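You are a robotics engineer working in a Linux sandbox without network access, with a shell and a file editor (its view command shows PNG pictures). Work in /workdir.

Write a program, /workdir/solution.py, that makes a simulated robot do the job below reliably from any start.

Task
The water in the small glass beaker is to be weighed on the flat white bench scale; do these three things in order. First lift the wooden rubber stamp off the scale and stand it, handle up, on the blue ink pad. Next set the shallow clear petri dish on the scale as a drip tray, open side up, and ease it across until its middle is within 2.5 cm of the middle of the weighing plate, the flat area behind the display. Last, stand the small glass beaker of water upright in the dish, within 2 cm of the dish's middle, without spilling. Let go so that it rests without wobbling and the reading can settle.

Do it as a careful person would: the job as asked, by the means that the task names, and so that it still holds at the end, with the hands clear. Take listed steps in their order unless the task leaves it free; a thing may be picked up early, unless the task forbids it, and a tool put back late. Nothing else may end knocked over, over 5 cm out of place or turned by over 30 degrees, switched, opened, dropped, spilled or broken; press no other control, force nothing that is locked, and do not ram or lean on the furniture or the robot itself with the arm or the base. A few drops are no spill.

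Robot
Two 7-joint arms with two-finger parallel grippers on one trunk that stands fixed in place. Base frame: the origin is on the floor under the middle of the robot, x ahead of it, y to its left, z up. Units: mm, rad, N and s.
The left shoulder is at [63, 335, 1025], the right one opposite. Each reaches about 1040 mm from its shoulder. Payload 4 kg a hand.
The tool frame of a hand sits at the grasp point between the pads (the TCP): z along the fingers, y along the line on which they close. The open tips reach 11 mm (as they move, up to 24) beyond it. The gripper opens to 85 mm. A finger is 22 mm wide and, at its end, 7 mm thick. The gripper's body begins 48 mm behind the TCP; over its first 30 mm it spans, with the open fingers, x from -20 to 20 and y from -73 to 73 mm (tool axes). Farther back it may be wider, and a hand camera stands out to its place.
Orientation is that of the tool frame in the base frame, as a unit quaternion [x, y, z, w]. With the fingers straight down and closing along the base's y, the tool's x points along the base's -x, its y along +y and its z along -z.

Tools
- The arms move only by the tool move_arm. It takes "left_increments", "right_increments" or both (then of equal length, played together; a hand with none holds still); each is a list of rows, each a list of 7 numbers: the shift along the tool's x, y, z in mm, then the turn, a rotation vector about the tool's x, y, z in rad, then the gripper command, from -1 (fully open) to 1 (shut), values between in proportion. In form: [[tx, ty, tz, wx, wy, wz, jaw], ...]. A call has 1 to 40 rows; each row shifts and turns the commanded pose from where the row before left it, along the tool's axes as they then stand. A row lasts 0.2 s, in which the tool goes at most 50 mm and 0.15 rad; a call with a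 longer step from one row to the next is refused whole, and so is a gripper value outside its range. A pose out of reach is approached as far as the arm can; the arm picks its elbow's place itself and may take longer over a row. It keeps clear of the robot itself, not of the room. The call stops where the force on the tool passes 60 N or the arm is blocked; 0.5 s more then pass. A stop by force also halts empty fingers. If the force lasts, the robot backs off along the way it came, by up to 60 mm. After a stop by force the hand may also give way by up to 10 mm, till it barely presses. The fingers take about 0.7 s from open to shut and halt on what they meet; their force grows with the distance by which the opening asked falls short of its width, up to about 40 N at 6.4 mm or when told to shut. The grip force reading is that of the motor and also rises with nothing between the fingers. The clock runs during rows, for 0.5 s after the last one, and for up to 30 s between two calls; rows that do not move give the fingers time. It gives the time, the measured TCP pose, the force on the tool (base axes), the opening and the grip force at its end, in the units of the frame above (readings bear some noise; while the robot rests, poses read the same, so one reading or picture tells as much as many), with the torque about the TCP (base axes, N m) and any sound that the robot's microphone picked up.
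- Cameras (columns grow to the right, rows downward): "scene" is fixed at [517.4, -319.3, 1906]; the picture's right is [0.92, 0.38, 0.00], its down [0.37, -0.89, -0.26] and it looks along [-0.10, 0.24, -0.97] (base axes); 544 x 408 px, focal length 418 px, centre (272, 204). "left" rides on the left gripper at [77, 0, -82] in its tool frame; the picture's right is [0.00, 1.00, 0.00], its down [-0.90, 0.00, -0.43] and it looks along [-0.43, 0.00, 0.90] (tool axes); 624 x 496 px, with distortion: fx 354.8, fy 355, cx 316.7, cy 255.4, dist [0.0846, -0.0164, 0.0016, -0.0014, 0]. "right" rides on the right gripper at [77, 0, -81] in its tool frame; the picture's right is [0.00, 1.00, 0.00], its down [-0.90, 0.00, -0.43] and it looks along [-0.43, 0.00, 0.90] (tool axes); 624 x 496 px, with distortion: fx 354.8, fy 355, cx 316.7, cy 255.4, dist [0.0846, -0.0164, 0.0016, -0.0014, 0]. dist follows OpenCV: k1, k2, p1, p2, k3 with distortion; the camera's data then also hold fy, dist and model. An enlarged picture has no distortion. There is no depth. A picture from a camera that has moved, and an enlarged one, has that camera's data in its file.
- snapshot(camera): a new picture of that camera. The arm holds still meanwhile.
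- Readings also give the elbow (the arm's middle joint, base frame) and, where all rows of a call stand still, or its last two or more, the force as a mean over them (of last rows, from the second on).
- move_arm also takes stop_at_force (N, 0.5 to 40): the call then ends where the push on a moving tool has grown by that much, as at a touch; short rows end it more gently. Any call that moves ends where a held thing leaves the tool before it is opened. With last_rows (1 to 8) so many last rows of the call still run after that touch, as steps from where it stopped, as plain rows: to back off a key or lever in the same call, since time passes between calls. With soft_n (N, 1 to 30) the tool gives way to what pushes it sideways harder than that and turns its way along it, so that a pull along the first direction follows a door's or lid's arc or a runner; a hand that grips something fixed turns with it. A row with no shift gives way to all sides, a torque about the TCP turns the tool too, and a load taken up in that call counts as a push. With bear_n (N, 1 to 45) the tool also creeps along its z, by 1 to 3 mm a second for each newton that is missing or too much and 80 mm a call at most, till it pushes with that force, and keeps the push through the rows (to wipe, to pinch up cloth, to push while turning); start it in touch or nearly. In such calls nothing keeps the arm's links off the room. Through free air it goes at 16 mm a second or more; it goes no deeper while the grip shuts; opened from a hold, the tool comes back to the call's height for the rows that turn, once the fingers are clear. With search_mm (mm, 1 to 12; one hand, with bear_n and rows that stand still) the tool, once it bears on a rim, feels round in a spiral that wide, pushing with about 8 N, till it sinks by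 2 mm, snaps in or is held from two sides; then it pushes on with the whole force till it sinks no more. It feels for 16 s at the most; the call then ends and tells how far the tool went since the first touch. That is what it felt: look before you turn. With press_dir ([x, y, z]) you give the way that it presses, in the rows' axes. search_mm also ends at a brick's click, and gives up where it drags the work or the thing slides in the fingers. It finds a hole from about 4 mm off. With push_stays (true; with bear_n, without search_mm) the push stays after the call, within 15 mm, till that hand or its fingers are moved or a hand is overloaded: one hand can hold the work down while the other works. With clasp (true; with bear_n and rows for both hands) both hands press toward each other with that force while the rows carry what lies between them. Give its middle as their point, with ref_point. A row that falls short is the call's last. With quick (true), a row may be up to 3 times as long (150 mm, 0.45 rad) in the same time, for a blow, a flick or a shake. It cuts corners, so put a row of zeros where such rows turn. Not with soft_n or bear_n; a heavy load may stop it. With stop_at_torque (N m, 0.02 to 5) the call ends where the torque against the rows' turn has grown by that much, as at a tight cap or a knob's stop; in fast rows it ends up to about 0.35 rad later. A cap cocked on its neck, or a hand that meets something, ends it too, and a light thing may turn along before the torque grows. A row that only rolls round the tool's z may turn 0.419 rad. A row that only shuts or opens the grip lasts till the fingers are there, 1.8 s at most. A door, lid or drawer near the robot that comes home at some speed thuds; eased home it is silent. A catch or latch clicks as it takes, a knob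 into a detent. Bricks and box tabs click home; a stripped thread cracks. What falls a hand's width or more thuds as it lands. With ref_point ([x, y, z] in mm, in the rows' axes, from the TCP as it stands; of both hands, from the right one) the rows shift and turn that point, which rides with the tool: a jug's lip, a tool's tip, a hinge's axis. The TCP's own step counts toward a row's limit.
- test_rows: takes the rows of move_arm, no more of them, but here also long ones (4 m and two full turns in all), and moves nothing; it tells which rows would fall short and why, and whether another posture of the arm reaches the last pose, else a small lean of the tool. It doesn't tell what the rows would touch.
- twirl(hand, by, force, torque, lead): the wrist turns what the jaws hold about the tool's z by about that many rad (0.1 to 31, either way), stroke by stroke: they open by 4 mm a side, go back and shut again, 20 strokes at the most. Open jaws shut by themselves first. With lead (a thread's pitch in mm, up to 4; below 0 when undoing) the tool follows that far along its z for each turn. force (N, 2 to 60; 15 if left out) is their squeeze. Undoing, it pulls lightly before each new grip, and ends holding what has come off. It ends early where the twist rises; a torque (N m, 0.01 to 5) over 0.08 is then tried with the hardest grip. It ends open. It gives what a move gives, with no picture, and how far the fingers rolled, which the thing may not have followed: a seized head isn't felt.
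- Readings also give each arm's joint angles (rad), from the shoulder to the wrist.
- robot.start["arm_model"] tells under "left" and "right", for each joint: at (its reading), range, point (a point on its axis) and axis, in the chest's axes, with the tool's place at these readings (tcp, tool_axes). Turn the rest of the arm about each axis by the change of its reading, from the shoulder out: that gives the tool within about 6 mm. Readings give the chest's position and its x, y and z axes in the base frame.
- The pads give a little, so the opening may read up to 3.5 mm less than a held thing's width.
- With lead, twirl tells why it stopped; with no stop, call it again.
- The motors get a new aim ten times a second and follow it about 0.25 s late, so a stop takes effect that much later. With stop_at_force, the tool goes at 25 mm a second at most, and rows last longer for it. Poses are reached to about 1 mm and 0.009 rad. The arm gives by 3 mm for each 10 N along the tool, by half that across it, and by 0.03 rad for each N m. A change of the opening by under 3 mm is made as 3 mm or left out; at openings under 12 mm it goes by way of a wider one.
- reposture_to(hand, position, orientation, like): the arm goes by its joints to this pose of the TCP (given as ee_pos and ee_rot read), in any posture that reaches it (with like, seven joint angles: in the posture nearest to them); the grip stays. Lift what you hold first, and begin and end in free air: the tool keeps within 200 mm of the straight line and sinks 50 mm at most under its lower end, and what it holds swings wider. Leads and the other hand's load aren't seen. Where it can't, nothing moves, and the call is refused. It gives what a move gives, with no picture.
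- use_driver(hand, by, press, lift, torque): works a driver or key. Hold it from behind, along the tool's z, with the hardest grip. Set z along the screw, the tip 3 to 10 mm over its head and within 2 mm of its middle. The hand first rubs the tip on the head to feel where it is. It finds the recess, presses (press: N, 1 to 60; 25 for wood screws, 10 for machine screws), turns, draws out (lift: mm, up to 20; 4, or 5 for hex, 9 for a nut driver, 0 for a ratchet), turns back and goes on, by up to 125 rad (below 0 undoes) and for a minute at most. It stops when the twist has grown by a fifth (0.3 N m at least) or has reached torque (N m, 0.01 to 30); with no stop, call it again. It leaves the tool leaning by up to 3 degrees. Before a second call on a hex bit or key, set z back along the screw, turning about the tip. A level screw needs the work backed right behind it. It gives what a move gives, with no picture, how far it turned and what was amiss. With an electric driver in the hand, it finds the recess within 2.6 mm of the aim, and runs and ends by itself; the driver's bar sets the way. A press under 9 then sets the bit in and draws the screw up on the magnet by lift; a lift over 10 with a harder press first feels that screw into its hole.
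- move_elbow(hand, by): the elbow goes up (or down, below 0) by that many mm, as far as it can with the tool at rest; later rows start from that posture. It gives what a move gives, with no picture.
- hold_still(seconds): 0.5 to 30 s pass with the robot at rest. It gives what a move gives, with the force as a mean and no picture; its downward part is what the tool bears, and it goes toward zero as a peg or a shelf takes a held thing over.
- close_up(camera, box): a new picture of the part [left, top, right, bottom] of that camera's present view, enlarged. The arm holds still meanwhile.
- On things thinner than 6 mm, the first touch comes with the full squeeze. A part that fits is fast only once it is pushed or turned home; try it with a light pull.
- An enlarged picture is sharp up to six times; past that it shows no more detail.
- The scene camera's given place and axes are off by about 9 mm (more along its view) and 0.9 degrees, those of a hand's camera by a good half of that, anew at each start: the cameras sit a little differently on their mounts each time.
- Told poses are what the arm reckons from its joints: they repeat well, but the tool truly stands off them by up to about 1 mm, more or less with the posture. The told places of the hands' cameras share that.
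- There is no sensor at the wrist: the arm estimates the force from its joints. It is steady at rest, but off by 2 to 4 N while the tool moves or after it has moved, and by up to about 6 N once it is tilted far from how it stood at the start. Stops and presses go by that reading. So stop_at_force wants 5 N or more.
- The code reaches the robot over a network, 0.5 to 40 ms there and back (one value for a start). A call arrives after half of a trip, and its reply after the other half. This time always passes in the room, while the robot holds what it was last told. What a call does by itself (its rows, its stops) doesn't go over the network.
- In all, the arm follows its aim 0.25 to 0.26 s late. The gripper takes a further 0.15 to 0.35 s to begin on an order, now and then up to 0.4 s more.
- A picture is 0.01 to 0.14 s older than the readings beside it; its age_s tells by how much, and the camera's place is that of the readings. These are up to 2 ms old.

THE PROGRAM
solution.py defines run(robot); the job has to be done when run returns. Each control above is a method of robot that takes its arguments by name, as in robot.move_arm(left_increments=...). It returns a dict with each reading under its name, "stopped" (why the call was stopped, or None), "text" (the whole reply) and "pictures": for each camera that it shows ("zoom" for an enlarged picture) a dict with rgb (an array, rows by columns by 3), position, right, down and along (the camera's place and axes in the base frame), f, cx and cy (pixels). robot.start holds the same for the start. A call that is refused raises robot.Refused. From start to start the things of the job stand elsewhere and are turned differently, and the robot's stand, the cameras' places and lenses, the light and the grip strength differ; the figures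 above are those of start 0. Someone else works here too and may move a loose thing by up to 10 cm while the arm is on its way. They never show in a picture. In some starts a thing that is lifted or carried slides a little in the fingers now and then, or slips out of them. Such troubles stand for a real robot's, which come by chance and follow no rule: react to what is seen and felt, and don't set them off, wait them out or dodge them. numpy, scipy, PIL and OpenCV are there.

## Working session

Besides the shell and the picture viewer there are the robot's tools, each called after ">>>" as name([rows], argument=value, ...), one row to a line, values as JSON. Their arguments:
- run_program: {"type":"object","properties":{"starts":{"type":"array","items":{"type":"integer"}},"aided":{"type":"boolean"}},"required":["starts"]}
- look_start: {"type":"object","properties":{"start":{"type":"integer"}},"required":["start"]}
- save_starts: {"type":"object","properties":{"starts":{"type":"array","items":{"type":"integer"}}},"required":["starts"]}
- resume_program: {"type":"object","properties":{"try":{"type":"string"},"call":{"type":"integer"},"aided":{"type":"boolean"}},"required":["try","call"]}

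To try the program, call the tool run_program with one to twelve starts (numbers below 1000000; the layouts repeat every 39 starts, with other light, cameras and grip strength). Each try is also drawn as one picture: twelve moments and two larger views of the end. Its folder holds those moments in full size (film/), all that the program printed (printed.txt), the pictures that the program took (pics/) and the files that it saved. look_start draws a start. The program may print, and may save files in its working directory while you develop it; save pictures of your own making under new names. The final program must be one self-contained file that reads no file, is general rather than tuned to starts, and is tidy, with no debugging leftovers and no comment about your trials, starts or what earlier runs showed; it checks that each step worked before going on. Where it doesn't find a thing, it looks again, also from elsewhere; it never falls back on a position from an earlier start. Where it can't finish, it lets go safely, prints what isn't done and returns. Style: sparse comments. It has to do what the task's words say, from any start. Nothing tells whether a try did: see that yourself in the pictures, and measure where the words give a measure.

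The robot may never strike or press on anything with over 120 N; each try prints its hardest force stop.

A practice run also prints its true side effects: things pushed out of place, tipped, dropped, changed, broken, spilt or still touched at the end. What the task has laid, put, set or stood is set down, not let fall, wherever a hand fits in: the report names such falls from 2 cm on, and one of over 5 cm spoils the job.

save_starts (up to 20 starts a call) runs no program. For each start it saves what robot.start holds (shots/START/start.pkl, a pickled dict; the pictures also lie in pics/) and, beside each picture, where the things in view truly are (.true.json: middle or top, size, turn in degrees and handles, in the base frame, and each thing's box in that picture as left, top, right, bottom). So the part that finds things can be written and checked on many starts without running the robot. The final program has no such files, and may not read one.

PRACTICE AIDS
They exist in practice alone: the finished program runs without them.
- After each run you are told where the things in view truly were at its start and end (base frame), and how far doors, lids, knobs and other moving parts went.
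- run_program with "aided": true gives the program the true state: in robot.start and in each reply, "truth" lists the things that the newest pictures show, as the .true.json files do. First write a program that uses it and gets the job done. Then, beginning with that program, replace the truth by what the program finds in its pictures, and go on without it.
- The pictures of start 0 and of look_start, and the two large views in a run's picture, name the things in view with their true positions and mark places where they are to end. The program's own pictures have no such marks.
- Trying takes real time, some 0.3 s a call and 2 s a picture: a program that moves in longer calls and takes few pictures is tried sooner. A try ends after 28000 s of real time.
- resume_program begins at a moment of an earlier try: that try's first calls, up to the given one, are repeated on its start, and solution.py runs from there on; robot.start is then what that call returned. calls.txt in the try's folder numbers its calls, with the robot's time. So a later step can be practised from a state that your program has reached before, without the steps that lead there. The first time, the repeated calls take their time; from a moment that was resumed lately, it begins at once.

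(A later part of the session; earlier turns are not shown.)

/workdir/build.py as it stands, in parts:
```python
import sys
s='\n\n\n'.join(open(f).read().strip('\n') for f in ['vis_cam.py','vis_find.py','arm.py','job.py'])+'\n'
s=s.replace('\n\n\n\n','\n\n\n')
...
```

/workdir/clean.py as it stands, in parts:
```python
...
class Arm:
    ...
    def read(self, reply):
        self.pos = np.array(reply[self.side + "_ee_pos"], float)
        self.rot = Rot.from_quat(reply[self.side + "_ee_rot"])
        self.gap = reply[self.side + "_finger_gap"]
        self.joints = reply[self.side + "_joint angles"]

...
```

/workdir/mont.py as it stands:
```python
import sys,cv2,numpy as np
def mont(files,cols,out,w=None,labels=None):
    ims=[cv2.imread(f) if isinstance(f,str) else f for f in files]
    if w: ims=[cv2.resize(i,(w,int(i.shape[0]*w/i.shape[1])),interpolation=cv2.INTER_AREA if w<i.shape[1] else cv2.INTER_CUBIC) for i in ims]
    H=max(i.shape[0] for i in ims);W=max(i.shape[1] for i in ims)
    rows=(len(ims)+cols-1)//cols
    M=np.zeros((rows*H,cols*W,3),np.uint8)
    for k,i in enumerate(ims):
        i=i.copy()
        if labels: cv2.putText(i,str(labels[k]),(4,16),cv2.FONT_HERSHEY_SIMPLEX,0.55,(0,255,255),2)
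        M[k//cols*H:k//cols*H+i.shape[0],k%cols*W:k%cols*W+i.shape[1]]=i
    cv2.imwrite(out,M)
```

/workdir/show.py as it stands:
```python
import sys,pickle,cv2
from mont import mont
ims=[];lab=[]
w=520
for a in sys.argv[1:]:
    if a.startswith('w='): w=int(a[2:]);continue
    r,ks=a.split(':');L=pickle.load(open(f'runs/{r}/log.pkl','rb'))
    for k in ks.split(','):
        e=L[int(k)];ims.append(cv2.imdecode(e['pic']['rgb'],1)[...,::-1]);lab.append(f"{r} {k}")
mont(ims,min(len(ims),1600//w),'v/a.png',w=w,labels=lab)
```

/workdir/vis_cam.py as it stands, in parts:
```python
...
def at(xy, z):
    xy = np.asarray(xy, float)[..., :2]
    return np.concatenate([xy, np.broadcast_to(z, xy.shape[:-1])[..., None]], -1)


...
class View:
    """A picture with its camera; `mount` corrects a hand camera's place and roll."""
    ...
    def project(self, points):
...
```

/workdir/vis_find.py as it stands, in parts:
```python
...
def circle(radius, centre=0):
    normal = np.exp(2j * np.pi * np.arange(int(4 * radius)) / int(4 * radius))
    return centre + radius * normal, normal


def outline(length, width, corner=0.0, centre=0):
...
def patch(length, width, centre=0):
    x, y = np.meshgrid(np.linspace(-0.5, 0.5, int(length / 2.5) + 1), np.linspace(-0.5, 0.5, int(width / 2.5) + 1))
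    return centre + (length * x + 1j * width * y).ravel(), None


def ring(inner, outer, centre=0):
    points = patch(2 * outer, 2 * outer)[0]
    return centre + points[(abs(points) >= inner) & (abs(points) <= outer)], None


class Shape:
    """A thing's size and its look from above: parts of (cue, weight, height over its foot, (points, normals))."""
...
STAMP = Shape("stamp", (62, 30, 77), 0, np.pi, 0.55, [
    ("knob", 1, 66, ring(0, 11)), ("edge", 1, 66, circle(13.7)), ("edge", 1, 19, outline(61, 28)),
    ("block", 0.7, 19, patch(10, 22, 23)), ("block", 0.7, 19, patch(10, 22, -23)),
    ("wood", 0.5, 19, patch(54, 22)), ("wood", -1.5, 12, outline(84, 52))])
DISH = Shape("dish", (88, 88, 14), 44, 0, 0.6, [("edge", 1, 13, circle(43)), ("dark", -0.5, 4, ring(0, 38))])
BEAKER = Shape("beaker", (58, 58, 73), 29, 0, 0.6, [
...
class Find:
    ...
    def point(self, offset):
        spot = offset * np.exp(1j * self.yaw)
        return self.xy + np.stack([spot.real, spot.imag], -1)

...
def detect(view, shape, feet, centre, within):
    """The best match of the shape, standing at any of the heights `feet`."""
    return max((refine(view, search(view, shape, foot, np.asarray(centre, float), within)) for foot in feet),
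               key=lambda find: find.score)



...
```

```bash
cd /workdir && sed -n '/plan stamp/,$p' runs/010_start15/log.txt | cut -c1-170 | head -32; grep "OUT OF" runs/010_start21/log.txt | cut -c1-150; grep -B3 "pic 1[0-9]" runs/010_start15/log.txt | grep -E "pic" | tr '\n' ' ' | cut -c1-100;  grep -E "score 0.(5|47)" -B1 runs/010_start15/log.txt | cut -c1-150; python show.py 010_start15:9,10,11
```

```text
38.1 #22     plan stamp [566.  -35.5 991. ] [  7.9 -28. ] 0.31 0
46.4 #23 r move_stamp/close_in/go [534.7, -39.9, 1049.9] F [-1.8, -2.6, 1.1] gap 85.3  
46.4 #24   pic 7 move_stamp/close_in
46.4 #24     match stamp [564.8 -34.5] yaw 48 foot 928 score 0.91 err [-0.2 -0.5] ok
47.9 #25 r move_stamp/close_in/go [544.4, -37.5, 1030.7] F [-1.1, -0.7, 0.3] gap 85.3  
47.9 #26   pic 8 move_stamp/close_in
47.9 #26     match stamp [564.2 -34. ] yaw 48 foot 928 score 0.88 err [-0.8 -0. ] ok
49.0 #27 r move_stamp/close_in/go [543.6, -36.5, 1030.9] F [-1.6, -1.6, 1.1] gap 85.3  
51.5 #28 r move_stamp/go [564.6, -34.2, 991.2] F [-2.2, 0.8, 0.0] gap 85.3  
53.3 #29 r move_stamp/take/grip [564.5, -34.4, 991.3] F [-2.7, 0.6, 0.5] gap 29.3  
54.6 #30 r move_stamp/carry/go [564.5, -34.4, 1005.9] F [-0.2, -0.9, -1.1] gap 29.3  
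58.1 #31 r move_stamp/carry/go [592.5, -279.3, 1001.1] F [-2.1, 0.8, -0.2] gap 0.0 stopped in row 16 (right hand): the held thing left the tool; the commanded 
58.1 #31 !! trouble: the thing slipped out of the fingers @ move_stamp/carry
59.8 #32 r let_go/grip [592.7, -279.1, 1000.9] F [-3.0, 1.0, 0.3] gap 55.1  
61.1 #33 r let_go/back_out/go [573.2, -287.9, 1039.8] F [1.3, 0.1, -1.7] gap 55.1  
62.4 #34 r stamp_is_set/locate/look_down/grip [573.3, -287.8, 1039.8] F [1.5, 0.1, -1.7] gap 85.3  
64.0 #35 r stamp_is_set/locate/look_down/go [535.1, -308.4, 1099.8] F [-0.6, 0.9, -2.0] gap 85.3  
64.0 #36       > stamp [630.0, -243.0, 928.0] -111.0 98
64.0 #36   pic 9 stamp_is_set/locate/look_down
64.0 #36     match ink pad [ 595.  -308.2] yaw 66 foot 910 score 0.91 err [-1.  -1.2] ok
64.0 #36     match stamp [ 638.5 -264.3] yaw 51 foot 910 score 0.36 err [  8.5 -21.3] NO
67.3 #37 r stamp_is_set/locate/look_down/go [504.3, -34.2, 1100.0] F [-1.7, -1.4, -0.7] gap 85.3  
67.3 #38   pic 10 stamp_is_set/locate/look_down
67.3 #38     match stamp [ 619.2 -202.8] yaw 8 foot 910 score 0.23 err [-10.8  40.2] NO
69.4 #39 r stamp_is_set/locate/look_down/go [503.8, -34.5, 1145.4] F [-0.6, 0.4, -1.5] gap 85.3  
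69.4 #40   pic 11 stamp_is_set/locate/look_down
69.4 #40     match stamp [462.2  62.7] yaw 92 foot 910 score 0.19 err [-167.8  305.7] NO
71.5 #41 r stamp_is_set/locate/look_down/go [451.4, -50.6, 1145.3] F [0.7, -0.1, -0.2] gap 85.3  
71.5 #42   pic 12 stamp_is_set/locate/look_down
71.5 #42     match stamp [ 459.2 -130. ] yaw 90 foot 910 score 0.26 err [-170.8  113. ] NO
73.7 #43 r stamp_is_set/locate/look_down/go [552.4, -50.9, 1145.1] F [-1.2, -0.1, 0.4] gap 85.3  
73.7 #44   pic 13 stamp_is_set/locate/look_down
48.9 #23 r move_stamp/close_in/go [719.8, 55.5, 1050.8] F [-1.6, 0.0, 1.6] gap 85.2  OUT OF REACH
51.4 #25 r move_stamp/close_in/go [729.5, 56.5, 1035.7] F [-1.6, 0.3, 1.5] gap 85.2  OUT OF REACH
67.3 #38   pic 10 stamp_is_set/locate/look_down 69.4 #40   pic 11 stamp_is_set/locate/look_down 71.5
38.1 #21     match beaker [671.7 113.1] yaw 0 foot 910 score 0.66 err [1.7 0.1] ok
38.1 #21     match beaker [ 500.1 -214.4] yaw 0 foot 910 score 0.54 err [-169.9 -327.4] NO
--
86.5 #52   pic 16 stamp_is_set/locate/look_down
86.5 #52     match stamp [ 627.6 -254.9] yaw 163 foot 910 score 0.54 err [ -2.4 -11.9] NO
--
88.8 #54   pic 17 stamp_is_set/locate/look_down
88.8 #54     match stamp [ 641.  -255.5] yaw 164 foot 910 score 0.47 err [ 11.  -12.5] NO
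```

View /workdir/v/a.png

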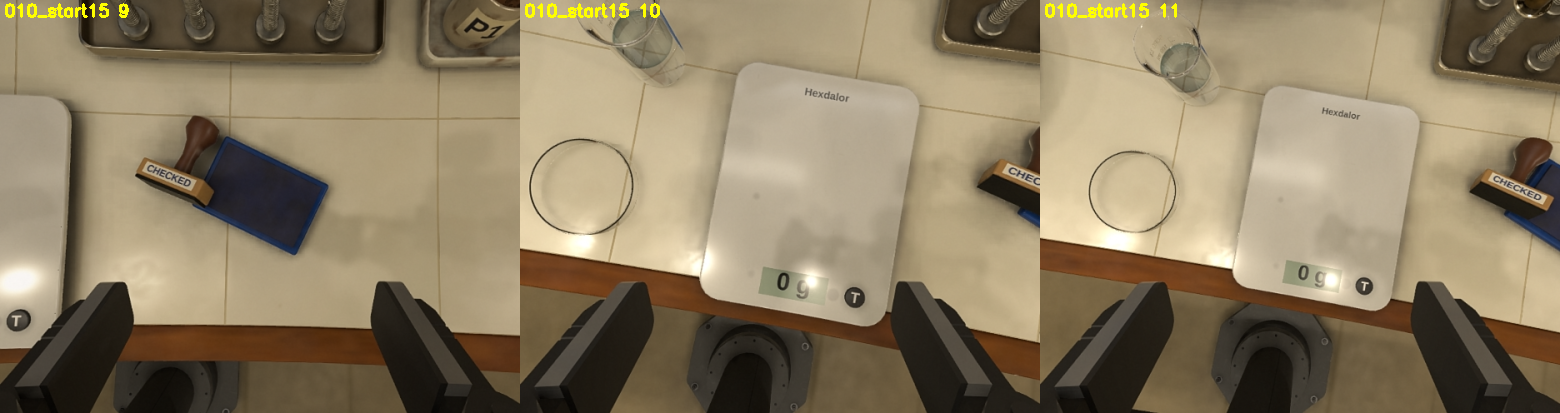

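```bash
cd /workdir && python - <<'E'
s=open('vis_find.py').read()
s=s.replace('''DISH = Shape(''','''FALLEN = Shape("stamp", (77, 62, 30), 0, 2 * np.pi, 0.55, [
    ("edge", 1.5, 30, outline(19, 61, centre=29)), ("block", 1, 30, outline(13, 58, centre=27.5)),
    ("knob", 1, 15, ring(0, 10, -27)), ("knob", 1, 15, patch(26, 7)), ("edge", 1, 15, circle(12.5, -26)),
    ("wood", -0.7, 15, patch(20, 8, 18j)), ("wood", -0.7, 15, patch(20, 8, -18j))])
DISH = Shape(''')
open('vis_find.py','w').write(s)
E
cat > lib.py <<'E'
import pickle,glob,time,sys
exec(open('vis_cam.py').read()+'\n'+open('vis_find.py').read())
from mont import mont
np.set_printoptions(precision=2,suppress=True,linewidth=170)
_M=pickle.load(open('mounts.pkl','rb'))
def load(run):
    L=pickle.load(open(f'runs/{run}/log.pkl','rb'))
    for e in L: e['pic']['rgb']=cv2.imdecode(e['pic']['rgb'],1); e['run']=run
    return L
def view(e):
    m=e['mount'] if 'mount' in e else _M.get((e['run'],e['cam']),np.zeros(4))
    return View(e['pic'],np.zeros(4) if m is None else m,(e['pos'],Rot.from_quat(e['quat']),e['gap']))
def draw(v,f,half=90):
    im=np.uint8(v.rgb[...,::-1]).copy();im=cv2.resize(im,None,fx=2,fy=2)
    for cue,w,z,(p,n) in f.shape.parts:
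        if cue=='edge':
            for uv in v.project(at(f.point(p),f.foot+z)): cv2.circle(im,tuple((uv*2+.5).astype(int)),1,(0,255,0),-1)
    c=(v.project(at(f.xy,f.foot+10))*2).astype(int);im=cv2.copyMakeBorder(im,400,400,400,400,0)
    c=np.clip(c,0,(1248,992))+400
    return im[c[1]-2*half:c[1]+2*half,c[0]-2*half:c[0]+2*half]
E
cat > t_f.py <<'E'
from lib import *
cases=[(e,e['truth']['stamp']) for e in load('010_start15')[9:19]]
cases+=[(e,e['truth']['rubber stamp']) for r,t in (('006_start0',['lost','after_lost']),('005_start0',['scale_far2','dish_done'])) for e in load(r) if e['tag'] in t and e['truth']['rubber stamp']['tilt']>50][:6]
ims=[];lab=[]
for e,T in cases:
    v=view(e);c=np.array(T['centre']);t=time.time()
    f=detect(v,FALLEN,[910 if c[2]<935 else 928],c[:2]+[20,20],120);t=time.time()-t
    g=detect(v,STAMP,[910 if c[2]<935 else 928],c[:2]+[20,20],120)
    print(e['run'],f.xy-c[:2],round(np.degrees(f.yaw)),round(f.score,2),'standing',round(g.score,2),round(t,1));ims.append(draw(v,f));lab.append(f'{f.score:.2f}')
mont(ims,6,'v/a.png',w=260,labels=lab)
o=[]
for r in glob.glob('runs/010_*'):
    L=load(r[5:])
    for k in (4,6,7,8,10):
        e=L[k]
        if e['truth']['stamp']['tilt']>20: continue
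        v=view(e);o.append(detect(v,FALLEN,[910],v.pos[:2],170).score)
print('false',np.sort(o)[-6:])
E
timeout 500 python t_f.py
```

```text
010_start15 [3.28 1.4 ] 159 0.84 standing 0.36 0.3
010_start15 [4.58 2.5 ] 160 0.42 standing 0.22 0.3
010_start15 [ 3.28 -2.68] 164 0.73 standing 0.39 0.3
010_start15 [ 4.75 -2.06] 164 0.66 standing 0.34 0.3
010_start15 [ 1.87 -4.05] 161 0.77 standing 0.39 0.3
010_start15 [ 0.36 80.55] 90 0.12 standing 0.08 0.3
010_start15 [118.07  87.39] 86 0.14 standing 0.04 0.3
010_start15 [4.29 0.41] 161 0.75 standing 0.54 0.2
010_start15 [2.83 0.73] 159 0.84 standing 0.47 0.4
010_start15 [  20. -100.] 0 0.0 standing 0.0 0.3
006_start0 [ 4.18 -0.28] 40 0.45 standing 0.36 0.3
006_start0 [ 4.24 -1.32] 41 0.85 standing 0.35 0.3
005_start0 [-1.71  0.12] 227 0.87 standing 0.43 0.3
005_start0 [-1.49 -2.07] 222 0.86 standing 0.47 0.3
false [0.5  0.52 0.52 0.52 0.54 0.56]
```

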